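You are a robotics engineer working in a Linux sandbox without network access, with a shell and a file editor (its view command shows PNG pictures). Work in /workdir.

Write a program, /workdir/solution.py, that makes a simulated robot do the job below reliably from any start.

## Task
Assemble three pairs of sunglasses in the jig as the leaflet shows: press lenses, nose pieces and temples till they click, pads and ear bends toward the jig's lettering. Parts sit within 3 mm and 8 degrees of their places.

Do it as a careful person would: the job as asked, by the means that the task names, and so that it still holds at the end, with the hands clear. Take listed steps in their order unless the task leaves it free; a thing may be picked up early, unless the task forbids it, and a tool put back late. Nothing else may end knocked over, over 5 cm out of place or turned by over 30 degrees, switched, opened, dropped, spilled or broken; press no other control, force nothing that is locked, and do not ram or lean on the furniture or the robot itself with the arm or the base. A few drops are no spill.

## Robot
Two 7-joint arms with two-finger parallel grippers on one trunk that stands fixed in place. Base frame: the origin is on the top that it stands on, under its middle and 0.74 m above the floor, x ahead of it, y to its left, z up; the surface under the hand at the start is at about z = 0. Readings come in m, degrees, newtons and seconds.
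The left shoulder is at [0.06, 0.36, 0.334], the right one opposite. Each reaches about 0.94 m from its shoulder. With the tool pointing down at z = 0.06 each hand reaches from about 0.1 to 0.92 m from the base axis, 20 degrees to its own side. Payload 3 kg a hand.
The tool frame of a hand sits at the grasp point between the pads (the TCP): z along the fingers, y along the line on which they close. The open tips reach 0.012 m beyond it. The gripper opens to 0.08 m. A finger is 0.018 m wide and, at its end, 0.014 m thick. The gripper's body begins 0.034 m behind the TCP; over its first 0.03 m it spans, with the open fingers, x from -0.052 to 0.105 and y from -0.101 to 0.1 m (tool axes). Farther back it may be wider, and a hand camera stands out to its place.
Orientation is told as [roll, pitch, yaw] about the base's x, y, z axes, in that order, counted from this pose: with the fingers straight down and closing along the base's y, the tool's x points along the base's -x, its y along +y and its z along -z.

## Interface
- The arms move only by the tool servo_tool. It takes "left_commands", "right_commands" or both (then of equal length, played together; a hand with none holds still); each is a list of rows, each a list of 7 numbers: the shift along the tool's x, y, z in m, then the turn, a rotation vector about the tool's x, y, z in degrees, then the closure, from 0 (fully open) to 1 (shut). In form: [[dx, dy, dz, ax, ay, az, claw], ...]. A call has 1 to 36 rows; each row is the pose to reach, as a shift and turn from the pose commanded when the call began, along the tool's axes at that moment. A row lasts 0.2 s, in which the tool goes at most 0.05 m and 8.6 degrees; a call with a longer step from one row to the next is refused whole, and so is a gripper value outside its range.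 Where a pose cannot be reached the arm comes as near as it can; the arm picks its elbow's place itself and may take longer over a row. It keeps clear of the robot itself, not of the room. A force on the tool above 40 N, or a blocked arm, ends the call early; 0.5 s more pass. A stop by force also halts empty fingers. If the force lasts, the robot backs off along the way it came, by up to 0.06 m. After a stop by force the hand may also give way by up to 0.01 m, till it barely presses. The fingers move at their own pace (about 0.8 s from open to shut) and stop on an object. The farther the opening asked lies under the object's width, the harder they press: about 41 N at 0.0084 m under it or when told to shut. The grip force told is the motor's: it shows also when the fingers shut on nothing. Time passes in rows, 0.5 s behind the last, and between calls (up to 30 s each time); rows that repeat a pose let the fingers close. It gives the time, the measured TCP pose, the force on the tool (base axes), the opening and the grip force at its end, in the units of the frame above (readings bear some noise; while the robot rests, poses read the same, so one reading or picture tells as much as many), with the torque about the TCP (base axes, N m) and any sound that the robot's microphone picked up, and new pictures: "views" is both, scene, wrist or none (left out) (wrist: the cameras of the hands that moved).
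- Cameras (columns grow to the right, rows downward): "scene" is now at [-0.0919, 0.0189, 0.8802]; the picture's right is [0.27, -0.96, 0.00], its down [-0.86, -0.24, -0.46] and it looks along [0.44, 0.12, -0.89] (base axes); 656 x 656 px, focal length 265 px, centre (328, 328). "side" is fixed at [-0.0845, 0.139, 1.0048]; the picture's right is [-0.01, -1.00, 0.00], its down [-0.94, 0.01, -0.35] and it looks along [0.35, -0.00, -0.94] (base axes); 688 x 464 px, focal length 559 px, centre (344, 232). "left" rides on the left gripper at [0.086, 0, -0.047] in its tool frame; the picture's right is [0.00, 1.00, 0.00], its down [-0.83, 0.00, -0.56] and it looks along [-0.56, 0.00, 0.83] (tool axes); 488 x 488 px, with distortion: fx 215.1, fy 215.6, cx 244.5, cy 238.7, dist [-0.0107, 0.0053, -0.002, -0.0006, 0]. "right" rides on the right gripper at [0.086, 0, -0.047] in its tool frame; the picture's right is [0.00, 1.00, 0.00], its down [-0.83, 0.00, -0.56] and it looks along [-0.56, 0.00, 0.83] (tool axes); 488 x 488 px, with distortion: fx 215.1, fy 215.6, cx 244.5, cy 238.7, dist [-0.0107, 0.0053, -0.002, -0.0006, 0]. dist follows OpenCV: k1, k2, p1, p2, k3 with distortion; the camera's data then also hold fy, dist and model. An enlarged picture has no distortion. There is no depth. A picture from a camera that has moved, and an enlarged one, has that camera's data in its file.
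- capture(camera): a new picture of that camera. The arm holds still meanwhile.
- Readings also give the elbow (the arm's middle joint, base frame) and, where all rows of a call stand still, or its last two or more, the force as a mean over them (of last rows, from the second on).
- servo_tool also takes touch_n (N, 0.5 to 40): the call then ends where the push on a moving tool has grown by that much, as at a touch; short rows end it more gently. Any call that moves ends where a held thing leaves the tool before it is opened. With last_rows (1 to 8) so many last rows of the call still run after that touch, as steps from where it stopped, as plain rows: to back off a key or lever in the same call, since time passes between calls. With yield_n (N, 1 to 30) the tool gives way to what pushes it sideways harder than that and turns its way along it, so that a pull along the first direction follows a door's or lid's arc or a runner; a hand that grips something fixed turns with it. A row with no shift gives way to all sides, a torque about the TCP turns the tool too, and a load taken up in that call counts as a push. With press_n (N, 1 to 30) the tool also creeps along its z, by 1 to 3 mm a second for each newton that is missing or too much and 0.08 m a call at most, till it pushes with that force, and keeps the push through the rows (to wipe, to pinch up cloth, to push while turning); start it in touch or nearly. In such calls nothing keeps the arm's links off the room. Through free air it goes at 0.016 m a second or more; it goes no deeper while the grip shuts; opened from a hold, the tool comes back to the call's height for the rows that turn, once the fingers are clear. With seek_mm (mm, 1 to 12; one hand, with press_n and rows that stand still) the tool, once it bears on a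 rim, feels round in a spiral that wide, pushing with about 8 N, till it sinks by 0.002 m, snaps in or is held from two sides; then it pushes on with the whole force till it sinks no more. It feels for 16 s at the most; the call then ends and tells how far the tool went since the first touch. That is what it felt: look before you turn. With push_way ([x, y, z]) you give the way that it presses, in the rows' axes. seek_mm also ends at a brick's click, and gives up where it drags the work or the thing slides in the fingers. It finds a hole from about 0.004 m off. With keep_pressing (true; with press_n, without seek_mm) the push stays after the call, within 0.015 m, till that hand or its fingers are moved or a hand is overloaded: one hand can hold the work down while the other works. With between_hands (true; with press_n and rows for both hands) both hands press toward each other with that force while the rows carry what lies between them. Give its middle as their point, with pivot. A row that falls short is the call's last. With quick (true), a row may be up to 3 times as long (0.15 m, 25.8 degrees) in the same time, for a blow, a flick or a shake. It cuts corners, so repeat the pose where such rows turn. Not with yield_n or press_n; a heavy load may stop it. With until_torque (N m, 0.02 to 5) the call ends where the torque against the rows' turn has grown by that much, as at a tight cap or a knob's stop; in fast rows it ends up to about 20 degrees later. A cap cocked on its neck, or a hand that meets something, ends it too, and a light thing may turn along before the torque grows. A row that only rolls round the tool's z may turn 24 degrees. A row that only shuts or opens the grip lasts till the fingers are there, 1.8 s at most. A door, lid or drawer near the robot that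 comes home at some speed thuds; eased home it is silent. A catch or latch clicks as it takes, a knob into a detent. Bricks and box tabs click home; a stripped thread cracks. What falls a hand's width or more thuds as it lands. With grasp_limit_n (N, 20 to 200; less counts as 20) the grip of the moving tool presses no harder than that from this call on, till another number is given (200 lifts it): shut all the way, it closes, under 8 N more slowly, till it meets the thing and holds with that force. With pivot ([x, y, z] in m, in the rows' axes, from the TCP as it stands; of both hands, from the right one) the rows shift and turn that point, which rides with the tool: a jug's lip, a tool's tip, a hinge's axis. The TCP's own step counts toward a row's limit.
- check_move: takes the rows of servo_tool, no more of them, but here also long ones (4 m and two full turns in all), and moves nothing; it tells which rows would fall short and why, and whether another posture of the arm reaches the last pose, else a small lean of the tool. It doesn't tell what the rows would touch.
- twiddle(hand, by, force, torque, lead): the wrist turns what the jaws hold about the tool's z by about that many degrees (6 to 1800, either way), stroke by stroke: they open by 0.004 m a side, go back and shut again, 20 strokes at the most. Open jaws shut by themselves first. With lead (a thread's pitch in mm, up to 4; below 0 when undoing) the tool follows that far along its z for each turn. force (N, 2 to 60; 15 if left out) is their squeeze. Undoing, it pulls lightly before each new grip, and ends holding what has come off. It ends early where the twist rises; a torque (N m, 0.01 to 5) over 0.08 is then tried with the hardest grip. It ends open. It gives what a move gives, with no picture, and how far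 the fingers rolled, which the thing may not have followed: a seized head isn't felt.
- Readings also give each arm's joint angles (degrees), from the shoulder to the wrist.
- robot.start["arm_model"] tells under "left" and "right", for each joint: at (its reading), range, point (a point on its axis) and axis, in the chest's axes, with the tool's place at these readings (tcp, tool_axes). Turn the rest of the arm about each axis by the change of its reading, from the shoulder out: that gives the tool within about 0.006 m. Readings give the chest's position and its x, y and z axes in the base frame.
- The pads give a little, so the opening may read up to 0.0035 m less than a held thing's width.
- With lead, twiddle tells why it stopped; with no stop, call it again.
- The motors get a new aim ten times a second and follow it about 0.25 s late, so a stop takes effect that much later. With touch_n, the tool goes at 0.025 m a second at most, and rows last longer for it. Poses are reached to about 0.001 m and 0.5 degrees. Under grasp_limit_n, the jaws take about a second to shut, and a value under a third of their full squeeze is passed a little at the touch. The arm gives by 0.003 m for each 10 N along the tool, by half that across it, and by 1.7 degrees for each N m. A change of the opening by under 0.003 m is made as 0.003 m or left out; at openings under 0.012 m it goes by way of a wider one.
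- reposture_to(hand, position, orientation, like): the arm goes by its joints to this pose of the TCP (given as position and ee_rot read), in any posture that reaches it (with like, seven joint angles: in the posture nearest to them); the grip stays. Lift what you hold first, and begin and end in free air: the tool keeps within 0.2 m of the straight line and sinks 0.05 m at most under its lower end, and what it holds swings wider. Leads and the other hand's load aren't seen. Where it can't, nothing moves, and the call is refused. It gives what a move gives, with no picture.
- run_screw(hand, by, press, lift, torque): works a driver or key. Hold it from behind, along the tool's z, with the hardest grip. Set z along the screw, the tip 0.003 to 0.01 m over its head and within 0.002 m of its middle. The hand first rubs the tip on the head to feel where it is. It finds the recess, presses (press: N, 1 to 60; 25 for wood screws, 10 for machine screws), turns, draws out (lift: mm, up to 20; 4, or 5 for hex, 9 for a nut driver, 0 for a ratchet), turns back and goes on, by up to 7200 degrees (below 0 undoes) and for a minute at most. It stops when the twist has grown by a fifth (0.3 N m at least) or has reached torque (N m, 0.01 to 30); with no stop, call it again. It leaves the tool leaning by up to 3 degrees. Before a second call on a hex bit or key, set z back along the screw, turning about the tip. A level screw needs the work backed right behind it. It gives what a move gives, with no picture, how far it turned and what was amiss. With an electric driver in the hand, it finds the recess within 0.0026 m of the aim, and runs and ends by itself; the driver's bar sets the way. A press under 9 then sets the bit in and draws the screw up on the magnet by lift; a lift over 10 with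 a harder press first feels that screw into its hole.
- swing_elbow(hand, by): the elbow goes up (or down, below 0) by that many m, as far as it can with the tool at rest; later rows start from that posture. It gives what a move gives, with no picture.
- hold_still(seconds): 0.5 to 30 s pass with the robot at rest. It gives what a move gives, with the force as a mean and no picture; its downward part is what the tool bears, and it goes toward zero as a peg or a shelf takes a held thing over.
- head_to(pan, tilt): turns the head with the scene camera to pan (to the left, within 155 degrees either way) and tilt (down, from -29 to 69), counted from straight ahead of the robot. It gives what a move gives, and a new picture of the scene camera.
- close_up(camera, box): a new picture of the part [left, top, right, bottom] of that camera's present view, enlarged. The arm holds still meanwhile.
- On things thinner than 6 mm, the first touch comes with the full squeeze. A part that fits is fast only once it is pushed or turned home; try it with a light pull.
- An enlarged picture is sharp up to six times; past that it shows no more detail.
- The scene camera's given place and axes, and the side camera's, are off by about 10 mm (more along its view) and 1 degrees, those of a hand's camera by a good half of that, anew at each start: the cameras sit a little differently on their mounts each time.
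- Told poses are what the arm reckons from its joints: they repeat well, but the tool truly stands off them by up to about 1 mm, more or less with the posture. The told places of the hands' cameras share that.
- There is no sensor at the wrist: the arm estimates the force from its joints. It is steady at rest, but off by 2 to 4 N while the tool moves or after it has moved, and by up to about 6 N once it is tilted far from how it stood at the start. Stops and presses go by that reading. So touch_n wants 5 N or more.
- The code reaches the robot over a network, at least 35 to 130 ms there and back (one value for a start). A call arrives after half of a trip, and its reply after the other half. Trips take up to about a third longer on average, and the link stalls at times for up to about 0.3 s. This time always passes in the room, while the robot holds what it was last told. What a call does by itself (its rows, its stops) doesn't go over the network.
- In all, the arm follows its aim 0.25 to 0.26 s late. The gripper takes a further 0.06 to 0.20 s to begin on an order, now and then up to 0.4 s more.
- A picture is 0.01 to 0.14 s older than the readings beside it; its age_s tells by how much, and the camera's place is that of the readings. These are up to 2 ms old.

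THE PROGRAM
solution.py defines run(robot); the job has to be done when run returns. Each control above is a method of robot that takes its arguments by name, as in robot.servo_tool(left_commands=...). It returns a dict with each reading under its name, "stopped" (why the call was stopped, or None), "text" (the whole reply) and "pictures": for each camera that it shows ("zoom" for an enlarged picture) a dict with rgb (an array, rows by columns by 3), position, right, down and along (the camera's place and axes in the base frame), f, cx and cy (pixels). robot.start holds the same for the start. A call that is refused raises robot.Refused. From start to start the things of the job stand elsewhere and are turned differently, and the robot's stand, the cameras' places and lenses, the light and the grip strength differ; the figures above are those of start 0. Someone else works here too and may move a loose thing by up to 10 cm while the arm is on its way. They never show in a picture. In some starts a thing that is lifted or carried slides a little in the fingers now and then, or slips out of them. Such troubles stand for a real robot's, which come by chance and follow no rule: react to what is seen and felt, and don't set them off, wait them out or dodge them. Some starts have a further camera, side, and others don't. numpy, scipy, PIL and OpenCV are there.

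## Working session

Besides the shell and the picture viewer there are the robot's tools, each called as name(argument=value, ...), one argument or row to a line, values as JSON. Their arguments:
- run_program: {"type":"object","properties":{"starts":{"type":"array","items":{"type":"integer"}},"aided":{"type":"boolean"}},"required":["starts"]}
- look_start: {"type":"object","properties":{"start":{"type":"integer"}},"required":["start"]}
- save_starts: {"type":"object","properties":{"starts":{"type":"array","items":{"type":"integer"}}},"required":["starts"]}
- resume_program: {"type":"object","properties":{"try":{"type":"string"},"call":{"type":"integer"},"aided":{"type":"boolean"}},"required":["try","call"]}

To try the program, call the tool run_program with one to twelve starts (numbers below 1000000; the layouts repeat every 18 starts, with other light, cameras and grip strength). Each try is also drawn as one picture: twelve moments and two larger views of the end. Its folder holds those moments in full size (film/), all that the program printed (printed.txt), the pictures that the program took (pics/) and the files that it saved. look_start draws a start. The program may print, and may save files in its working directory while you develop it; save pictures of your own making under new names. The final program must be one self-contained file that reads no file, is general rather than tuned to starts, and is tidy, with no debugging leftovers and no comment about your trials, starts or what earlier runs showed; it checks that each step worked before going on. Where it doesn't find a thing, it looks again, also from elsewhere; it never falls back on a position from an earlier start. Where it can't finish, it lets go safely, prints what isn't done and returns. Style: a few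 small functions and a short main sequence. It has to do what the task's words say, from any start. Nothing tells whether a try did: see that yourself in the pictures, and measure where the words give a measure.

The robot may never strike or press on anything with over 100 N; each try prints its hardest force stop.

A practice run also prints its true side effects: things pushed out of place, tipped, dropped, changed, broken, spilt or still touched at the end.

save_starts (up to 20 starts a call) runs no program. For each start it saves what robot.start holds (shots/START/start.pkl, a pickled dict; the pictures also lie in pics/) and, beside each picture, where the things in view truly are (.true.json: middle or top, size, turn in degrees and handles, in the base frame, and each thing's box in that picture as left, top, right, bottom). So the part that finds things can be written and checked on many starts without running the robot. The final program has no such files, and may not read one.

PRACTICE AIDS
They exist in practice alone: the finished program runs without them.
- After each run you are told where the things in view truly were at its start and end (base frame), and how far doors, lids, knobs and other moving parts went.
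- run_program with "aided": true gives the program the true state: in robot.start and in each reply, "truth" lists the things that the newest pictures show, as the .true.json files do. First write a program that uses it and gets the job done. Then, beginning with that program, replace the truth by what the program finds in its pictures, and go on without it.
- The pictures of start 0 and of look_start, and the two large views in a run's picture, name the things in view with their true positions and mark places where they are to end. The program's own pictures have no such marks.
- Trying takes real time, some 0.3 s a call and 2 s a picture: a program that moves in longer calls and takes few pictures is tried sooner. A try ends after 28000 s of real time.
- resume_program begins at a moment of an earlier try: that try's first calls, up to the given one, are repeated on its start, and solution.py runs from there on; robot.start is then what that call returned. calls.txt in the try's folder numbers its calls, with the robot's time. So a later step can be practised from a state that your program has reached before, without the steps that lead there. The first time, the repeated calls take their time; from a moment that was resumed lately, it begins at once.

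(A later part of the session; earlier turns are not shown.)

```bash
cd /workdir && cat src/50_arm.py src/60_plan.py
```

```text
# ---------------------------------------------------------------- the arms

class Mishap(Exception):
    """A step did not go as meant."""


class Gone(Mishap):
    """A part is no longer where it was."""

    def __init__(self, part, how):
        super().__init__(f'a {part.kind.name} {how}')
        self.part = part


class Chain:
    """The kinematics of one arm."""

    def __init__(self, start, name):
        model = start['arm_model'][name]
        chest = frame(np.multiply(start['chest position'], 1000), np.transpose(start['chest axes']))
        self.points = apply(chest, np.multiply(model['point'], 1000))
        self.axes = unit(model['axis'] @ chest[:3, :3].T)
        self.tool = chest @ frame(np.multiply(model['tcp'], 1000), np.transpose(model['tool_axes']))
        self.rest = np.array(model['at'])
        self.low, self.high = np.transpose(model['range']) + [[4], [-4]]
        self.low[1] = -60       # the arm is not to swing back, where nothing is known of the room

    def forward(self, joints):
        """For rows of joint angles: the tool's poses, and points on and directions of the joints' axes."""
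        turns = Rotation.from_rotvec((self.axes * (joints - self.rest)[:, :, None]).reshape(-1, 3), degrees=True)
        axes, offset, points, ways = np.eye(3)[None].repeat(len(joints), 0), 0, [], []
        for point, axis, rotation in zip(self.points, self.axes, turns.as_matrix().reshape(-1, 7, 3, 3).swapaxes(0, 1)):
            points.append(axes @ point + offset)
            ways.append(axes @ axis)
            axes = axes @ rotation
            offset = points[-1] - axes @ point
        return frame(offset, axes) @ self.tool, np.stack(points, 1), np.stack(ways, 1)

    def solve(self, pose, joints, rounds=30):
        """Moves rows of joint angles toward a tool pose. Returns them, and which of them reach it."""
        for _ in range(rounds):
            tools, points, ways = self.forward(joints)
            angles = Rotation.from_matrix(pose[:3, :3] @ tools[:, :3, :3].swapaxes(1, 2)).as_rotvec()
            errors = np.c_[place(pose) - place(tools), 200 * angles]
            if np.abs(errors).max() < .5:
                break
            effects = np.concatenate([np.cross(ways, place(tools)[:, None] - points), 200 * ways], 2)
            weights = np.tile([1, 1, .3, 1, 1, 1, 1], (len(joints), 1))
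            for _ in range(2):
                weighted = effects * weights[:, :, None]
                pulls = np.linalg.solve(weighted.swapaxes(1, 2) @ effects + 100 * np.eye(6), errors[:, :, None])
                steps = np.degrees(weighted @ pulls)[:, :, 0]
                weights = np.where(np.where(steps < 0, joints <= self.low, joints >= self.high), .001, weights)
            joints = np.clip(joints + steps / np.maximum(1, np.abs(steps).max(1)[:, None] / 25), self.low, self.high)
        return joints, np.abs(errors).max(1) < 1

    def postures(self, pose):
        """Rows of joint angles that reach a tool pose."""
        sign, (x, y, _) = self.axes[0, 2], place(pose) - self.points[0]
        bends = [(0, 0, 40), (25, 0, 40), (-25, 0, 40), (0, 70, 15), (0, -70, 15)]
        bends += [(elbow, wrist, -15) for elbow in (-30, 0, 30) for wrist in (-140, 140)]
        seeds = np.array([(sign * np.degrees(np.arctan2(y, x)), 10, a, 130, b, c, 0) for a, b, c in bends])
        roll = inv(self.forward(seeds)[0]) @ pose
        seeds[:, 6] = (sign * np.degrees(np.arctan2(roll[:, 1, 0] - roll[:, 0, 1], roll[:, 0, 0] + roll[:, 1, 1]))
                       + 225) % 360 - 225
        joints, reached = self.solve(pose, seeds)
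        return joints[reached]

    def strain(self, joints):
        """How awkward postures are: twisted, or near the joints' ends."""
        room = np.minimum(joints - self.low, self.high - joints)
        return np.abs(joints[:, 4]) / 100 + np.abs(joints[:, 2]) / 60 + np.maximum(0, 1.5 - room / 8).sum(1)

    def bones(self, joints):
        """The middles of balls that fill the arm from the shoulder to the wrist, for rows of joint angles."""
        tools, points, ways = (np.swapaxes(array, 0, 1) for array in self.forward(joints))
        shoulder = [points[1] + side * ways[1] for side in (-70, 0, 70)]
        elbow = [points[2], points[3] - 55 * ways[3], points[3] + 55 * ways[3]]
        forearm = np.linspace(points[3], points[4], 5)
        wrist = [*forearm[3:] - 72 * ways[5], points[6] - 107 * tools[:3, :, 2].T, points[6]]
        return np.stack([*shoulder, *np.linspace(points[1], points[2], 4)[1:-1], *elbow, *forearm, *wrist], 1)


def hand_boxes(narrow, wide):
    """The room that the hand takes with its jaws between two openings, as low and high corners in the tool frame."""
    boxes = [(-24, -105, -100, 24, 105, -32), (-36, -50, -110, 36, 50, -42), (-48, -48, -200, 48, 48, -97),
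             (-56, -19, -88, -28, 19, -40), (30, -21, -103, 113, 21, -42)]
    for half, inner, outer, back, tip in ((5.5, 0, 14.5, 0, 12), (8.8, 0, 15, -7, 9.5), (10, 8, 21, -16, -6),
                                          (10.5, 13, 27, -37, -16)):
        near, far = narrow / 2 + inner, wide / 2 + outer
        boxes += [(-half, near, back, half, far, tip), (-half, -far, back, half, -near, tip)]
    return np.reshape(boxes, (-1, 2, 3))


@cache
def hand_cloud(narrow, wide, step):
    return Shape(*[box(*corners.T.ravel()) for corners in hand_boxes(narrow, wide)]).cloud(step)


BALL = 70 * unit(Shape(box(-1, 1, -1, 1, -1, 1)).cloud(.5))


def camera_pose(shot):
    axes = Rotation.from_matrix(np.transpose([shot['right'], shot['down'], shot['along']])).as_matrix()
    return frame(np.multiply(shot['position'], 1000), axes)


class Arm:
    """One arm with its gripper and camera."""

    def __init__(self, robot, name):
        self.robot, self.name, self.chain = robot, name, Chain(robot.start, name)
        self.lens = robot.start['pictures'][name]
        self.mount, self.grey, self.claw, self.snapped = np.eye(4), 160, 0, False
        self.held, self.grip, self.failures, self.trail = None, None, [], []
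        self.read(robot.start)
        self.aim, self.camera = self.pose, inv(self.pose) @ camera_pose(self.lens)
        self.base = self.chain.points[0, :2]
        self.foot = Shape(solid(lathe(*self.base, [(100, 0), (100, 20), (82, 50), (82, 420)], 40))).cloud(15)
        self.parking = shift(350, self.base[1], 700) @ DOWN
        postures = self.chain.postures(self.parking)
        self.parked = postures[self.chain.strain(postures).argmin()]

    def read(self, reply):
        position, angles = np.multiply(reply[f'{self.name}_position'], 1000), reply[f'{self.name}_ee_rot']
        self.pose, self.joints = frame(position) @ turn('xyz', *angles) @ DOWN, np.array(reply[f'{self.name}_joint angles'])
        self.width, self.push = reply[f'{self.name}_gripper_width'] * 1000, reply[f'{self.name}_contact_force'][2]
        self.snapped |= 'snap' in reply['text']
        if self.held:
            self.held.pose = self.pose @ inv(self.grip.pose)
            if self.width < 1.2 or 'left the tool' in reply['text']:
                part, self.held, self.aim = self.held, None, self.pose
                raise Gone(part, 'slipped out of the fingers')
            if self.width < self.grip.width - (6 if self.grip.rough else self.held.kind.leeway):
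                self.grip, self.aim = self.grip._replace(width=self.width, rough=True), self.pose
                raise Mishap(f'a {self.held.kind.name} has turned in the fingers')
        return reply

    def body(self, joints):
        """Points on the arm and its hand in a posture."""
        bones, tool = self.chain.bones(joints[None])[0], self.chain.forward(joints[None])[0][0]
        return np.vstack([self.foot, *bones[:, None] + BALL, apply(tool, hand_cloud(0, 80, 15))])

    def play(self, poses, **options):
        """Leads the tool through poses, one a row."""
        rows = np.c_[twist(inv(self.aim) @ np.array(poses)) / ([1000] * 3 + [1] * 3), np.full(len(poses), self.claw)]
        try:
            reply = self.read(self.robot.servo_tool(**{f'{self.name}_commands': rows.tolist()}, **options))
        except self.robot.Refused:
            raise Mishap(f'the {self.name} arm refused a move') from None
        strayed = reply['stopped'] or norm(place(poses[-1]) - place(self.pose)) > 1.5
        self.aim = self.pose if strayed else poses[-1]
        return reply

    def glide(self, goal, step=12, **options):
        """Moves the tool in a straight line."""
        way = twist(inv(self.aim) @ goal)
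        count = int(np.clip(np.ceil(max(norm(way[:3]) / step, norm(way[3:]) / 4)), 1, 35))
        return self.play([*self.aim @ untwist(np.linspace(0, way, count + 1)[1:]), goal], **options)

    def lower(self, goal):
        """Moves over a pose, then gently down to it or to a touch on the way. Returns how far above it the tool ends."""
        self.glide(shift(z=self.aim[2, 3] - goal[2, 3]) @ goal)
        if self.aim[2, 3] - goal[2, 3] < 25 or not self.glide(shift(z=18) @ goal, 4, touch_n=8)['stopped']:
            self.glide(goal, 1.2, touch_n=6)
        return self.pose[2, 3] - goal[2, 3]

    def rise(self, height):
        """Lifts the tool straight up to a height."""
        for _ in range(2):
            if self.pose[2, 3] < height - 3:
                self.glide(shift(z=height - self.aim[2, 3]) @ self.aim, 8)

    def jaws(self, opening, **options):
        claw = float(np.clip(1 - opening / 80, 0, 1))
        if claw != self.claw or options:
            self.claw = claw
            self.play([self.aim] * 2, **options)

    def release(self, opening):
        """Slackens the grip before it opens, so that the pads do not flick a light part away."""
        self.held = None
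        self.jaws(self.width)
        self.jaws(opening)

    def press(self):
        """Pushes down harder and harder, then eases off. Tells whether something snapped.

        The arm gives sideways as it pushes. Bare fingertips are led back, or they would drag the part round."""
        way, start = (-self.aim[2, :3]).tolist(), self.pose
        pushes = [(0, dict(press_n=force, push_way=way)) for force in range(6, 31, 4)] + [(1.2, {}), (1, {}), (4, {})]
        for depth, options in pushes:
            x, y, _ = place(start - self.pose) * (self.held is None)
            if self.snapped or self.play([shift(x, y, -depth) @ self.aim] * 4, **options)['stopped']:
                break
        if self.push > 8:
            self.glide(shift(z=(self.push - 4) / 3) @ self.aim, 1.5)
        return self.snapped

    def swing(self, joints, pose=None, halve=True):
        """Goes by the joints to a posture, or leads the tool along the same way. Tells whether it got there."""
        pose = self.chain.forward(joints[None])[0][0] if pose is None else pose
        try:
            reply = self.read(self.robot.reposture_to(hand=self.name, position=(place(pose) / 1000).tolist(),
                                                      orientation=roll_pitch_yaw(pose @ DOWN).tolist(), like=joints.tolist()))
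            self.aim = self.pose if reply['stopped'] else pose
        except self.robot.Refused:
            if np.abs(joints - self.joints)[[2, 4]].max() > 30:
                return halve and self.swing((self.joints + joints) / 2, None, False) and self.swing(joints, pose, False)
            reply = self.play([*self.chain.forward(np.linspace(self.joints, joints, 31)[1:-1])[0], pose, pose])
        if reply['stopped']:
            self.failures.append(pose)
            raise Mishap(f'the {self.name} arm was stopped on its way')
        return norm(place(self.pose) - place(pose)) < 5

    def outline(self):
        """The hand as a (shape, pose) pair."""
        return Shape(*finger_solids(self.width), box(-21, 21, -102, 102, -100, -36)), self.pose

    def snap(self, point=None, radius=0, blockers=()):
        """An enlarged picture of what lies within a radius of a point, or of the whole view."""
        lens, size = self.lens, len(self.lens['rgb'])
        corner, side = np.zeros(2), size
        if point is not None:
            local = apply(inv(self.pose @ self.camera @ self.mount), point)[0]
            side = np.clip(2 * lens['f'] * radius * norm(local) / local[2] ** 2, size / 6, size)
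            corner = np.clip(local[:2] / local[2] * lens['f'] + (lens['cx'], lens['cy']) - side / 2, 0, size - side)
        shot = self.robot.close_up(camera=self.name, box=[int(v) for v in (*corner, *corner + side)])['pictures']['zoom']
        return Picture(shot['rgb'], camera_pose(shot) @ self.mount, shot['f'], np.array([shot['cx'], shot['cy']]) - .5,
                       self.grey, [self.outline(), *blockers])


# ---------------------------------------------------------------- planning

Stop = namedtuple('Stop', 'arm pose hover joints')
CORNERS = np.indices((2, 2, 2)).reshape(3, -1).T
PALM = np.vstack([low + CORNERS[1::2] * (high - low) for low, high in hand_boxes(0, 0)[:5]])
KNUCKLES, BERTH = ((0, -62, -70), (0, 62, -70)), 141.5     # the robot keeps these that far from its feet's axes


def clearance(poses, boxes, obstacles, cap=15, table=0):
    """For each pose of some boxes, their distance from the table and from obstacle points, up to a cap."""
    room = np.full(len(poses), float(cap))
    for low, high in boxes:
        corners = apply(poses, low + CORNERS * (high - low)).reshape(len(poses), 8, 3)
        room = np.minimum(room, corners[:, :, 2].min(1) - table)
        near = obstacles
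        for axis in (2, 1, 0):
            near = near[(near[:, axis] > corners[..., axis].min() - cap) & (near[:, axis] < corners[..., axis].max() + cap)]
        if len(near):
            beyond = np.abs(apply(shift(*-(low + high) / 2) @ inv(poses), near)) - (high - low) / 2
            room = np.minimum(room, (norm(np.maximum(beyond, 0), axis=2) + np.minimum(beyond.max(2), 0)).min(1))
    return room


def relief(things, shave=2):
    """A function that tells how far points lie above the table, or above (shape, pose) pairs shaved at their sides."""
    heights = np.zeros((2000, 2000), np.float32)
    triangles = np.vstack([apply(pose, shape.triangles) for shape, pose in things])
    for corners in triangles[np.argsort(triangles[:, :, 2].mean(1))]:
        cv2.fillConvexPoly(heights, np.int32(corners[:, :2] + 1000.5), corners[:, 2].mean())
    heights = cv2.erode(heights, np.ones((2 * shave + 1, 2 * shave + 1)))
    return lambda points: points[..., 2] - sample(heights, points[..., :2] + 1000)


class Room:
    """The free room round one arm, among obstacle points."""

    def __init__(self, arm, obstacles):
        self.arm, self.points = arm, obstacles
        self.tall = KDTree(obstacles[(obstacles[:, 2] > 23) & (norm(obstacles[:, :2] - arm.base, axis=1) > 105)])

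    def around_arm(self, joints):
        """For each row of joint angles, the distance of the elbow, forearm and wrist from everything."""
        bones = self.arm.chain.bones(joints)[:, 5:]
        beside = np.hypot(norm(bones[:, :, :2] - self.arm.base * (1, -1), axis=2), np.maximum(bones[:, :, 2] - 400, 0))
        return np.min([bones[:, :, 2] - 25, beside - 102, self.tall.query(bones, distance_upper_bound=80)[0]], (0, 2)) - 58

    def around_hand(self, poses, cap=15):
        """For each tool pose, the distance of the hand as it is now, with its load, from everything."""
        arm = self.arm
        room = clearance(poses, hand_boxes(arm.width, arm.width), self.points, cap)
        if arm.held:
            room = np.minimum(room, clearance(poses @ inv(arm.grip.pose), arm.held.kind.box, self.points, cap))
        return room

    def along(self, path):
        """For each row of joint angles, the distances of the hand with its load and of the arm from everything."""
        pieces = np.array_split(self.arm.chain.forward(path)[0], len(path) // 10 + 1)
        return np.c_[np.concatenate([self.around_hand(poses) for poses in pieces]), self.around_arm(path)]

    def posture(self, pose, hover, joints_before):
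        """The cheapest (cost, Stop) that lets the arm go straight between a hover pose and a pose."""
        chain = self.arm.chain
        high = chain.postures(hover) if norm(place(pose) - chain.points[0]) < 1000 else []
        if not len(high):
            return None
        low, usable = chain.solve(pose, high)
        room = self.around_arm(np.vstack([high, low])).reshape(2, -1).min(0)
        usable &= (np.abs(high - low).max(1) < 40) & (room > 0) & (np.maximum(np.abs(high), np.abs(low))[:, 2] < 47)
        costs = (chain.strain(high) + chain.strain(low)) / 2 + np.abs(high - joints_before).max(1) / 300
        costs = np.where(usable, costs + np.maximum(0, 1 - room / 20), np.inf)
        return (costs.min(), Stop(self.arm, pose, hover, high[costs.argmin()])) if usable.any() else None

    def approach(self, pose, hand, joints_before, load=None, load_pose=None):
        """The cheapest (cost, Stop) for coming straight down to a pose with the boxes of a hand and of its load."""
        points = self.points[norm(self.points[:, :2] - place(pose)[:2], axis=1) < 240]
        if clearance(pose[None], hand, points, 1)[0] < .2:
            return None
        line = frame(np.outer(np.arange(8, 210, 8), UP))
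        way = room = clearance(line @ pose, hand, points)
        if load is not None:
            overhead = points[points[:, 2] > max(35, place(pose)[2] - 20)]
            way = np.minimum(way, clearance(line @ load_pose, load, overhead, table=-np.inf))
            room = np.minimum(room, clearance(line @ load_pose, load, points))
        room = np.where(np.minimum.accumulate(way) > .2, room, 0)[4:]
        heights = np.nonzero(room > np.clip(room.max() - 1, 5, 12))[0] + 4
        offer = self.posture(pose, line[heights[0]] @ pose, joints_before) if len(heights) else None
        snugness = 2 - clearance(shift(z=2) @ pose[None], hand, points, 2)[0]
        return offer and (offer[0] + heights[0] / 15 + 1.2 * snugness, offer[1])


def cheapest(options, price, enough=4):
    """Prices (estimate, option) pairs, the most hopeful first. Returns the best (cost, result), or None."""
    offers = []
    for estimate, option in sorted(options, key=first):
        if len(offers) >= enough or estimate >= min(map(first, offers), default=np.inf):
            break
        if offer := price(*option):
            offers.append((estimate + offer[0], offer[1]))
    return min(offers, key=first, default=None)


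def reach_estimate(arm, poses):
    """A rough cost of tool poses, from their lean, their distances from the shoulders and the failures near them."""
    bases, ends = arm.base * [(1, 1), (1, -1)], apply(poses, KNUCKLES)
    own, other = (norm(place(poses)[..., :2] - base, axis=-1) for base in bases)
    clear = np.all([(norm(ends[..., :2] - base, axis=-1) > BERTH) | (ends[..., 2] > 450) for base in bases], (0, -1))
    failures = sum((norm(place(poses - old), axis=-1) < 30) & (norm((poses - old)[..., :3, :3], axis=(-2, -1)) < .4)
                   for old in arm.failures)
    awkward = np.maximum(0, 330 - own) / 50 + np.maximum(0, own - 680) / 80 + np.maximum(0, 300 - other) / 100
    lean = angle(-poses[..., :3, 2], UP)
    usable = clear & (lean < 82) & (lowest(poses, PALM) > 0) & (failures < 2)
    return np.where(usable, lean / 25 + awkward + 3 * failures, np.inf)


def waypoints(route, step):
    """The postures along a route after its first, at most a step apart in each joint but the last."""
    counts = np.ceil(np.abs(np.diff(route, axis=0) * ([1] * 6 + [.6])).max(1) / step + 1e-9).astype(int)
    return np.vstack([np.linspace(a, b, count + 1)[1:] for a, b, count in zip(route, route[1:], counts)])


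def stepping_stones(arm, goal):
    """Yields postures to go by on the way to a goal, the plainest first: the way it came is one."""
    def lifted(joints, height):
        pose = arm.chain.forward(joints[None])[0][0]
        return arm.chain.solve(shift(z=max(0, height - pose[2, 3])) @ pose, joints[None], 8)[0][0]

    for height in (100, 160, 230, 320, 420):
        yield from (lifted(joints, height) for joints in (arm.joints, goal, (arm.joints + goal) / 2))
    yield from arm.trail
    for _ in range(300):
        blend = rng.dirichlet((.5, .5, .2)) @ (arm.joints, goal, arm.parked) + rng.normal(size=7) * rng.uniform(3, 25)
        yield lifted(np.clip(blend, arm.chain.low, arm.chain.high), rng.uniform(50, 400))


def find_route(room, goal, plain=True):
    """A list of postures that leads clear of everything from the arm's present one to a goal, or None."""
    def clear(a, b):
        return all((room.along(waypoints([a, b], step)) > need).all() for step in (8, 1.5))

    start = room.arm.joints
    need = np.minimum(room.along(np.array([start, goal])).min(0) - 3, 10)
    if plain and clear(start, goal):
        return [start, goal]
    trees = [[start]], [[goal]]
    for stone in islice(stepping_stones(room.arm, goal), 0 if plain else 15, None):
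        nearest = [sorted(tree, key=lambda path: norm(path[-1] - stone) + 40 * len(path))[:3] for tree in trees]
        links = [next((path + [stone] for path in paths if clear(path[-1], stone)), None) for paths in nearest]
        if all(links):
            return links[0] + links[1][-2::-1]
        for tree, link in zip(trees, links):
            tree += [link] if link else []
    return None


def travel(stop, room):
    """Takes the arm to the stop's hover pose by a way that is clear of the obstacles."""
    for plain in (True, False, False):
        route = find_route(room, stop.joints, plain)
        if route and all(stop.arm.swing(joints) for joints in waypoints(route, 45)[:-1]):
            if stop.arm.swing(stop.joints, stop.hover):
                stop.arm.trail = [*route[-2::-1], *stop.arm.trail][:12]
                return
    stop.arm.failures.append(stop.pose)
    raise Mishap(f'the {stop.arm.name} arm found no way')
```

```bash
cd /workdir && cat src/70_cell.py; cat dev/hooks.py
```

```text
# ---------------------------------------------------------------- looking about

POLE = Shape(solid(lathe(-20, 0, [(75, 0), (75, 900)]))).cloud(15)
SPOTS = [(x, y, 14) for y in range(-375, 376, 150) for x in (-200, -50, 100)]
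SPOTS += [(250, y, 14) for y in (375, 225, -225, -375)] + [(x, 510, 14) for x in (-200, -50, 100, 250)]
SPOTS += [(-330, y, 14) for y in range(-375, 511, 150)]


class Cell:
    """The two arms, and what is known of the things before them. One arm works while the other is parked."""

    def __init__(self, robot):
        self.arms = [Arm(robot, name) for name in ('left', 'right')]
        self.arm, self.jig, self.leaflet, self.heights = None, None, None, None
        self.fixtures, self.parts = np.zeros((0, 3)), []

    def room(self, arm, passed=None):
        """The room that an arm has, once the other one has made way if it can."""
        clouds, other = [part.cloud() for part in self.parts if part not in (passed, arm.held)], self.other(arm)
        body = other.body(other.parked if other is self.arm and other.held in (None, passed) else other.joints)
        return Room(arm, np.vstack([self.fixtures, POLE, *clouds, self.overhangs(), arm.foot, body]))

    def other(self, arm):
        return self.arms[arm is self.arms[0]]

    def seated_fronts(self):
        return [part for part in self.parts if part.seat and part.kind in FRONT.values()]

    def overhangs(self):
        """Points just outside the lower edges of the seated fronts, which tip at a touch where they overhang their nests."""
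        edges = [apply(front.pose, front.kind.cloud * (1.07, 1, 1)) for front in self.seated_fronts()]
        return np.vstack([np.zeros((0, 3)), *[points[points[:, 2] < 14] for points in edges]])

    def tucks(self, part):
        """Tells whether a part may reach under a seated front."""
        points = part.cloud()
        return points[:, 2].min() < 12 and (KDTree(self.overhangs()).query(points[points[:, 2] < 15.5])[0] < 4).any()

    def blockers(self, passed=None):
        """The tall things that may hide something, as (shape, pose) pairs."""
        temples = [(part.kind.shape, part.pose) for part in self.parts
                   if part.stands() and part not in (passed, self.arm.held)]
        return [(LEAFLET, self.jig @ self.leaflet), (HOLDERS, self.jig), *temples]

    def park(self, arm):
        travel(Stop(arm, arm.parking, arm.parking, arm.parked), self.room(arm))

    def go(self, stop):
        if self.arm and stop.arm is not self.arm:
            self.park(self.arm)
        self.arm = stop.arm
        travel(stop, self.room(stop.arm))

    def switch_cost(self, arm):
        return 0 if arm is self.arm else 1.5

    def viewpoint(self, point, radius, distance, slant=0, heading=None, unlike=(), arms=None, turning=150):
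        """A stop from which a camera sees a ball: at about a slant and a heading, and unlike some pictures."""
        options, room = [], cache(self.room)
        for arm, yaw, pitch, aside in product(arms or self.arms, yaws(45), (-15, 0, 17, 34), (0, -17, -34)):
            attitude = yaw @ turn('y', pitch) @ DOWN
            camera = attitude @ arm.camera @ arm.mount
            sight = (camera @ turn('x', -aside))[:3, 2]
            pose = frame(point - distance * sight - place(camera)) @ attitude
            if abs(aside) + np.degrees(np.arctan(radius / distance)) < 47:
                cost = sum(8 * np.exp(-(angle(sight, point - place(other.camera)) / 25) ** 2) for other in unlike)
                cost += abs(angle(-sight, UP) - slant) / 20 + norm(twist(inv(arm.pose) @ pose)[3:]) / turning
                cost += 0 if heading is None else angle(sight * (1, 1, 0), heading) / 30 - 4 * sight[2]
                options.append((cost + reach_estimate(arm, pose) + self.switch_cost(arm), (arm, pose)))

        def price(arm, pose):
            return room(arm).around_hand(pose[None], 30)[0] > 25 and room(arm).posture(pose, pose, arm.joints)

        if offer := cheapest(options, price):
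            return offer[1]
        if distance < 450:
            return self.viewpoint(point, radius, 1.25 * distance, slant, heading, unlike, arms, turning)
        raise Mishap('no camera can be brought to a place')

    def look(self, point, radius, distance, passed=None, **wishes):
        """Brings a camera to a ball and takes a picture of it. A view that cannot be reached gives way to another."""
        try:
            self.go(self.viewpoint(point, radius, distance, **wishes))
        except Mishap:
            self.go(self.viewpoint(point, radius, distance, **wishes))
        return self.arm.snap(point, radius, self.blockers(passed))

    def glance(self, point, radius, line):
        """A picture of a ball along a level line, taken by the idle arm while the working one stays."""
        arm = self.other(self.arm)
        heading = line * np.sign(line[:2] @ (point[:2] - arm.base))
        try:
            travel(self.viewpoint(point, radius, 340, 50, heading, arms=[arm]), self.room(arm))
            return arm.snap(point, radius, [*self.blockers(), self.arm.outline()])
        finally:
            self.park(arm)

    def set_jig(self, pose):
        self.jig, self.heights = pose, relief([(STATION, pose)])
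        cloud = np.vstack([STATION.cloud(3), HOLDERS.cloud(3), SURROUNDINGS.cloud(15), apply(self.leaflet, LEAFLET.cloud(6))])
        self.fixtures = apply(pose, cloud[cloud[:, 2] > 1])

    def find_station(self):
        """Finds the jig with its trays, and the leaflet behind it, in views from high up."""
        pictures, found = [], []
        for y in (100, -100, 300, -300):
            point = np.array([430, y, 10])
            self.go(self.viewpoint(point, 500, 550))
            pictures.append(self.arm.snap())
            for pose in matches(STATION, (0, 9), yaws(4), pictures[-1], point, 350, 4)[:3]:
                pose = fit(STATION, pose, pictures[-1:], (6, 6, 6, 1, 1, 2, 6), 2)
                found.append((support(STATION, pose, pictures[-1], 2), pose))
            mark, pose = max(found, key=first)
            if mark > .45 and y < 0:
                break
        if mark < .3:
            raise Mishap('the jig was not found')
        sheets = [fit(SHEET, pose @ shift(x, y), pictures, (8, 15, .1, .1, .1, 3, 0), 2, np.eye(4))
                  for x, y in product((145, 170), range(-140, 141, 35))]
        sheet = max(sheets, key=lambda sheet: sum(support(SHEET, sheet, picture, 2) for picture in pictures))
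        self.leaflet = level(inv(pose) @ sheet, 0)
        self.set_jig(level(pose, 0))
        self.parts = [Part(TEMPLE['cream'], self.jig @ slot, 0) for slot in RACK]

    def calibrate(self, arm):
        """Finds how a hand's camera truly sits, from views of the jig and of the fingers."""
        pictures, views, greys = [], [], []
        while len(views) < 6 and len(pictures) < 9:
            pictures.append(self.look(place(self.jig), 175, 290, slant=30, unlike=pictures, arms=[arm]))
            pose = fit(JIG, self.jig, pictures[-1:], (8, 8, 8, 1, 1, 1, 4), .8)
            pose = polish(JIG, pose, pictures[-1:], (10, 10, 10, 3, 3, 3, 0), .55)
            if support(JIG, pose, pictures[-1], .55) > .5:
                views.append((pictures[-1].camera, pose))
                greys.append(np.median(skin_colours(NESTS, pose, pictures[-1]), 0))
        if len(views) < 4:
            raise Mishap(f'the {arm.name} camera does not show the jig')
        mount, _ = solve_mount(self.jig, views, [])
        arm.jaws(30)
        picture, fingers = arm.snap(place(arm.pose), 30), Shape(*finger_solids(30))
        picture.camera, picture.blockers = inv(arm.pose) @ picture.camera, []
        pose = fit(fingers, picture.camera @ inv(picture.camera @ mount), [picture], (1, 1, 1, 1, 1, 1, 0), .2)
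        pose = polish(fingers, pose, [picture], (5, 5, 5, 2, 2, 2, 0), .15)
        arm.mount, jig = solve_mount(self.jig, views, [(picture.camera, pose)])
        arm.grey = np.median(greys, 0)
        arm.jaws(80)
        self.set_jig(jig)

    def read_rack(self):
        """Tells which temples stand in the rack."""
        middle, pictures = apply(self.jig, HOLDERS.middle + (0, 10, 60))[0], []
        for _ in range(2):
            pictures.append(self.look(middle, 150, 320, slant=45, unlike=pictures))
            pictures[-1].blockers = pictures[-1].blockers[:3]
        self.parts = [part for part in self.parts if part.seat or not part.stands()]
        for slot in RACK:
            pose = fit(TEMPLE['cream'].shape, self.jig @ slot, pictures, (.4, .4, .3, .7, .7, .7, 0), .6, np.eye(4))
            part = max((Part(kind, pose, merit(kind, pose, pictures)) for kind in TEMPLE.values()), key=lambda part: part.merit)
            if part.merit > part.kind.sure / 2:
                self.parts.append(part)

    def is_known(self, found, passed=None, within=10):
        return any(part.kind is found.kind and part is not passed and norm(part.middle() - found.middle()) < within
                   for part in self.parts)

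    def buries(self, part):
        """Tells whether a part would stick in the jig, a tray or the leaflet."""
        x, y, z = apply(inv(self.jig @ self.leaflet), part.cloud()).T
        depth = -np.quantile(relief([(STATION, self.jig)], 0)(part.cloud()), .1)
        return depth > 4.5 or np.mean((abs(y) < 215) & (x > .58 * z)) > .3

    def views(self, part):
        """Pictures of a lying part from two sides."""
        radius, pictures = part.kind.shape.radius, []
        for turning in (150, 40):
            pictures.append(self.look(part.middle(), radius + 22, radius + 170, part, slant=15, unlike=pictures, turning=turning))
        return pictures

    def inspect(self, part):
        """Measures a lying part. Tells whether it was there. One that is known already need not show as well."""
        kind, middle, pictures = part.kind, part.middle(), self.views(part)
        needed = kind.sure * (.7 if part in self.parts else 1)
        if kind in LENS.values() and norm(middle - place(self.jig)) < 150:
            pictures += [silhouette(picture, kind.tint) for picture in pictures]
        found = sightings(kind, pictures, middle, 20, 1, [part.pose])
        found = [new for new in found if new.merit > needed and not self.is_known(new, part) and not self.buries(new)]
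        if found:
            gap = self.heights(found[0].cloud()).min()
            part.pose, part.merit = shift(z=-max(gap, -1.5) * (gap < 2.5)) @ found[0].pose, found[0].merit
        return bool(found)

    def missing(self):
        known = [part.kind for part in self.parts if not part.is_doubtful()]
        return [kind for kind in KINDS if known.count(kind) < kind.count]

    def scan(self, spot):
        """Looks for the missing parts round a spot, and more closely at those that are unclear or tilted."""
        picture = self.look(spot, 165, 380)
        for kind in self.missing():
            doubted = []
            for part in sightings(kind, [picture], spot, 80, kind.count):
                fresh = all(norm(part.middle() - middle) > 15 for middle in doubted) and not self.is_known(part)
                if fresh and part.merit > .6 * kind.sure and kind in self.missing():
                    doubted.append(part.middle())
                    plain = part.merit > 1.6 * kind.sure and abs(part.pose[2, 2]) > .95 and not self.buries(part)
                    if plain and not self.is_known(part, within=40) or self.inspect(part):
                        self.parts.append(part)

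    def search(self, near=None, stray=45):
        """Looks over the table, from near a point on, until all parts are known."""
        if set(self.missing()) & set(TEMPLE.values()):
            self.read_rack()
        spots = apply(self.jig @ shift(*rng.uniform(-stray, stray, 2)), SPOTS)
        for spot in spots if near is None else spots[np.argsort(norm(spots - near, axis=1))]:
            if self.missing() and spot[0] > 0:
                with suppress(Mishap):
                    self.scan(spot)

    def prepare(self):
        for arm in self.arms:
            arm.rise(450)
        for arm in self.arms:
            self.park(arm)
        self.find_station()
        for arm in sorted(self.arms, key=self.switch_cost):
            self.calibrate(arm)
        self.search(stray=0)
        for part in self.parts:
            part.may_have_tumbled = False




# ================================================================ DEV HOOKS
import os, pickle, time, traceback, sys
np.set_printoptions(suppress=True, linewidth=200, precision=1)
_G = dict(n=0, t=0, pic=0, truth=None, quiet=0, cell=None)
def say(*a):
    with open('log.txt', 'a') as f: f.write('%4d %5.0f %4.0f ' % (_G['n'], _G['t'], time.process_time()) + ' '.join(str(x) for x in a) + '\n')
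def _show(T): return '%s%s' % (place(T).round(1), Rotation.from_matrix(T[:3, :3]).as_euler('xyz', degrees=True).round(1))
def _rel(T):
    c = _G['cell']; return _show(T if c is None or c.jig is None else inv(c.jig) @ T)
class _Proxy:
    def __init__(s, r): s.r, s.start, s.Refused = r, r.start, r.Refused
    def __getattr__(s, name):
        def call(**kw):
            try: r = getattr(s.r, name)(**kw)
            except s.r.Refused as e:
                _G['n'] += 1; say('   REFUSED', name, str(e)[:200], {k: np.round(v, 3) for k, v in kw.items() if k in ('position', 'like')}); raise
            _G['n'] += 1; _G['t'] = r.get('t', _G['t'])
            if _G['t'] > 5200: raise RuntimeError('dev time cap')
            if r.get('truth') is not None: _G['truth'] = r['truth']
            if name != 'close_up':
                h = kw.get('hand') or ('left' if 'left_commands' in kw else 'right')
                extra = [l for l in r['text'].split('\n') if l and not l.startswith(('left_', 'right_', 't:', 'chest', 'head', 'truth', 'left joints', 'right joints', 'stopped in', 'stops so'))]
                say('   .', name[:5], h[0], {k: v for k, v in kw.items() if k.endswith('_n') or k.endswith('_mm')} or '', np.array(r[h + '_position']) * 1e3, np.array(r[h + '_ee_rot']).round().astype(int),
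                    'F', np.array(r[h + '_contact_force']).round().astype(int), 'w%.1f' % (r[h + '_gripper_width'] * 1e3), 'q%s' % np.array(r[h + '_joint angles']).round().astype(int) if name[0] == 'r' else '',
                    ' | '.join(extra)[:200], ('STOP ' + r['stopped'][-110:]) if r['stopped'] else '')
            return r
        return call
def _wrap(owner, name, after=None, before=None):
    f = getattr(owner, name) if owner else globals()[name]
    def g(*a, **k):
        if before: before(*a, **k)
        r = f(*a, **k)
        try: after and after(r, *a, **k)
        except Exception as e: say('HOOK ERROR', name, repr(e))
        return r
    setattr(owner, name, g) if owner else globals().__setitem__(name, g)
def _snapped(P, arm, *a, **k):
    _G['pic'] += 1; P.id = _G['pic']; os.makedirs('p', exist_ok=True)
    pickle.dump(dict(png=cv2.imencode('.jpg', P.image[:, :, ::-1], [1, 96])[1], camera=P.camera, focal=P.focal, centre=P.centre, grey=P.grey, tool=arm.pose, hand=arm.name,
                     blockers=[(s.triangles, T) for s, T in P.blockers], truth=_G['truth']), open('p/%d.pkl' % P.id, 'wb'))
    say('   pic', P.id, arm.name[0])
def _name(shape):
    return next((k.name for k in KINDS if k.shape is shape), 'JIG' if shape is JIG else 'STATION' if shape is STATION else 'SHEET' if shape is SHEET else 'fingers')
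def _fitted(T, shape, guess, pictures, *a, **k):
    with open('fits.pkl', 'ab') as f: pickle.dump((_name(shape), [p.id for p in pictures], guess, T, a), f)
    if not _G['quiet']: say('  fit', _name(shape), [p.id for p in pictures], _rel(T), 'd', twist(inv(guess) @ T), 'sup %.2f' % support(shape, T, pictures[0], .45))
def _true(part):
    key = part.kind.name.replace(' front', ' sunglass').replace(' temple', ' click')
    T = [t for t in _G['truth'] or [] if key in t['name']]
    if not T: return ''
    t = min(T, key=lambda t: norm(np.array(t['centre']) * 1e3 - part.middle()))
    return 'TRUE d%s tilt %s' % (part.middle() - np.array(t['centre']) * 1e3, t['tilt'])
def _hush(*a, **k): _G['quiet'] += 1
def _sighted(found, kind, pictures, *a, **k):
    _G['quiet'] -= 1
    with open('sight.pkl', 'ab') as f: pickle.dump((kind.name, [p.id for p in pictures], [(p.merit, p.pose) for p in found]), f)
    if found and (found[0].merit > .1 or len(pictures) > 1):
        say('  sight', kind.name, [p.id for p in pictures], ' '.join('%.2f' % p.merit for p in found), _rel(found[0].pose), _true(found[0]))
def _planned(k, move):
    say(' plan', move.kind.name, k and '%s cost %.1f open %d%s pick %s' % (k.stop.arm.name, k.grip.cost, k.grip.opening, ' rough' * k.grip.rough, _rel(k.stop.pose @ DOWN)))
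def _state(cell, seat):
    say('WORK', seat.kind.name, seat.colour, seat.place)
    os.makedirs('s', exist_ok=True)
    pickle.dump(dict(jig=cell.jig, leaflet=cell.leaflet, arm=cell.arm and cell.arm.name, arms=[(a.mount, a.grey, a.claw, a.aim, a.joints) for a in cell.arms], pic=_G['pic'], n=_G['n'],
                     parts=[(p.kind.name, p.pose, p.merit, p.seat and (p.seat.colour, p.seat.place), p.tries) for p in cell.parts], tumbled=[p.may_have_tumbled for p in cell.parts]), open('s/%d.pkl' % _G['n'], 'wb'))
_wrap(None, 'silhouette', lambda r, p, *a: setattr(r, 'id', p.id)); _wrap(Arm, 'snap', _snapped); _wrap(None, 'fit', _fitted); _wrap(None, 'sightings', _sighted, _hush); _wrap(Move, 'pick', _planned); _wrap(None, 'work_on', None, _state)
_wrap(Cell, '__init__', lambda r, c, *a: _G.update(cell=c))
_wrap(Cell, 'calibrate', lambda r, c, arm: say('CALIB', arm.name, twist(arm.mount).round(2).tolist(), _show(c.jig), arm.grey))
_wrap(Cell, 'read_rack', lambda r, c: say('RACK', [(p.kind.name[:3], round(float(p.merit), 2)) for p in c.parts]))
_wrap(Cell, 'search', lambda r, c, *a, **k: say('SEARCHED missing', [k.name for k in c.missing()]))
_wrap(None, 'measure_hold', lambda r, arm, *a: say(' HOLD', arm.held.kind.name, twist(inv(_G['g0']) @ arm.grip.pose)), lambda arm, *a: _G.update(g0=arm.grip.pose))
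_wrap(Arm, 'lower', lambda r, arm, goal: arm.held and say(' GAP', arm.held.kind.name, '%.1f' % (r - 2)))
_wrap(None, 'press_home', lambda r, c, part, *a: say(' PRESSED', part.kind.name, r))
_wrap(None, 'insert', lambda r, c, part, *a: say('DONE', part.kind.name, _rel(part.pose)))
_wrap(None, 'lies_at', lambda r, p, goal: misfit(p, goal) < 10 and say(' YAW', p.kind.name, r, twist(inv(goal) @ p.pose), '%.1f' % misfit(p, goal), [t['yaw'] for t in _G['truth'] or [] if norm(np.array(t['centre']) * 1e3 - p.middle()) < 8]))
_wrap(None, 'check_fronts', lambda r, c: say(' ASIDE', 'FRONTS', len(c.seated_fronts())))
_wrap(None, 'nudge', None, lambda c, part: say(' ASIDE', 'NUDGE'))
_wrap(None, 'set_aside', None, lambda c, part: say(' ASIDE', part.kind.name))
_wrap(None, 'hand_over', lambda r, c, g: say(' PASSED', twist(inv(g.pose) @ c.arm.grip.pose), 'w', c.arm.width), lambda c, g: say(' ASIDE', 'RELAY'))
_wrap(None, 'bow', lambda r, *a: say('  bow', np.round(r, 2).tolist()))
_wrap(None, 'check_side', lambda r, c: say(' ASIDE', 'side %s' % ('flipped' if (inv(_G['g1']) @ c.arm.grip.pose)[2, 2] < 0 else 'same')), lambda c: _G.update(g1=c.arm.grip.pose))
_wrap(None, 'set_on', None, lambda c, way, gap: say('  put', _rel(way.stop.pose @ DOWN), 'goal', _rel(way.goal)))
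def print(*a): say('PRINT', *a); a[0].startswith('Trying') or sys.stdout.write(' '.join(map(str, a))[:90] + '\n')
def _modes(mode):
    """practice faults: flip = lenses put upside down, dropX = parts let fall while carried, tossX = the same from a steeply leaning hand"""
    R = np.random.default_rng(_G['start']); all_steps = list(STEPS); dropped = Counter()
    if mode == 'flip':
        STEPS[:] = all_steps[:2]
        def spoil(cell, seats):
            for kind in LENS.values() if seats is all_steps[1] else []:
                try:
                    part = max(loose(cell, kind), key=lambda p: p.pose[2, 2]); say('WORK spoil', kind.name)
                    measure(cell, part); m = move_aside(cell, part); down = m.goals[:, 2, 2] < 0
                    m = Move(cell, part, m.goals[down][:12], turns('y', [0]), m.costs[:1, down][:, :12]); m.may_pass = lambda: True
                    m.second_grips = None; gs = [g._replace(pose=kind.flips[1] @ g.pose) for g in kind.grips if g.cost < 1.2]
                    m.seconds = cache(lambda arm: sorted([(6 + c + w.grip.cost, w) for c, w in filter(None, [m.way(arm, g, arm.parked) for g in gs])], key=first))
                    if not (k := m.pick()): continue
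                    take(cell, part, k); stop = deliver(m, 8); let_go(cell.arm, stop)
                    part.pose = shift(z=1) @ part.pose @ kind.flips[1]; part.may_have_tumbled = True; part.tries = -2
                except Mishap as e: say('PRINT spoil', e); recover(cell, e)
        _wrap(None, 'work_on', None, lambda cell, seat: seat.kind in LENS.values() and not _G.get('spoilt') and (_G.update(spoilt=1), spoil(cell, all_steps[1])))
    if mode == 'nose': STEPS[:] = [all_steps[0], all_steps[2]]
    if mode[:4] in ('drop', 'toss'):
        k = 'FLNT'.index(mode[4]); STEPS[:] = [all_steps[i] for i in sorted({0, k})]
        def drop(cell, way, gap):
            arm = cell.arm; part = arm.held; stop = way.stop
            if gap < 8 and part.kind in [s.kind for s in all_steps[k]] and dropped[part.kind] < (3 if k == 2 else 1) and sum(dropped.values()) < 3:
                dropped[part.kind] += 1; blend = R.uniform(0, 1)
                joints = arm.joints + blend * (stop.joints - arm.joints); pose = arm.chain.forward(joints[None])[0][0]
                pose = shift(z=25) @ pose @ turn('y', R.uniform(-25, 25)); joints = arm.chain.solve(pose, joints[None])[0][0]
                if mode[:4] == 'toss':
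                    tries = [frame(place(cell.jig) + (R.uniform(-190, -150), R.uniform(-80, 80), 95)) @ yaw @ turn('y', -80) @ DOWN for yaw in yaws(20)]
                    room = cell.room(arm); tries = [t for t in tries if room.around_hand(t[None])[0] > 10]
                    offer = cheapest([(0, (t, t, arm.joints)) for t in tries], room.posture)
                    if offer: pose, joints = offer[1].pose, offer[1].joints
                cell.go(Stop(arm, pose, pose, joints)); say('PRINT DROP', part.kind.name)
                arm.robot.servo_tool(**{arm.name + '_commands': [[0] * 6 + [max(0, 1 - (arm.width + 25) / 80)]] * 3}); arm.play([arm.aim] * 6)
        _wrap(None, 'set_on', None, drop)
def _which(robot):
    """the start's number, by its saved first picture"""
    best = (9, 0)
    for n in dict(l.split() for l in open('/workdir/tmp/modes.txt')):
        S = pickle.load(open(f'/workdir/shots/{n}/start.pkl', 'rb'))
        best = min(best, (sum(np.abs(np.subtract(S['pictures'][c]['position'], robot.start['pictures'][c]['position'])).sum() for c in ('left', 'right', 'scene')), int(n)))
    return best[1] if best[0] < .001 else 0
_run = run
def run(robot):
    proxy = _Proxy(robot); _G['start'] = _which(robot)
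    _modes(dict(l.split() for l in open('/workdir/tmp/modes.txt')).get(str(_G['start']), ''))
    if os.path.exists('/workdir/tmp/resume.txt'):
        folder, n = open('/workdir/tmp/resume.txt').read().split()
        S = pickle.load(open(f'/workdir/runs/{folder}/s/{n}.pkl', 'rb')); first = pickle.load(open(f'/workdir/runs/{folder}/start.pkl', 'rb'))
        _G.update(n=S['n'], pic=S['pic']); proxy.start = first
        def prepare(c):
            c.leaflet = S['leaflet']; c.set_jig(S['jig']); c.arm = next((a for a in c.arms if a.name == S['arm']), None)
            for a, (a.mount, a.grey, a.claw, a.aim, _) in zip(c.arms, S['arms']): a.read(robot.start)
            for name, pose, m, seat, tries in S['parts']:
                p = Part(next(k for k in KINDS if k.name == name), pose, m); p.tries = tries; p.may_have_tumbled = S.get('tumbled', [0] * 99)[len(c.parts)]; c.parts.append(p)
                p.seat = seat and next(s for step in STEPS for s in step if s.kind is p.kind and (s.colour, s.place[1]) == (seat[0], seat[1][1]))
        Cell.prepare = prepare
    else:
        pickle.dump(dict(robot.start), open('start.pkl', 'wb'))
    try: _run(proxy)
    except Exception:
        say(traceback.format_exc()); sys.stdout.write(traceback.format_exc()[-200:])
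    say('END')
```

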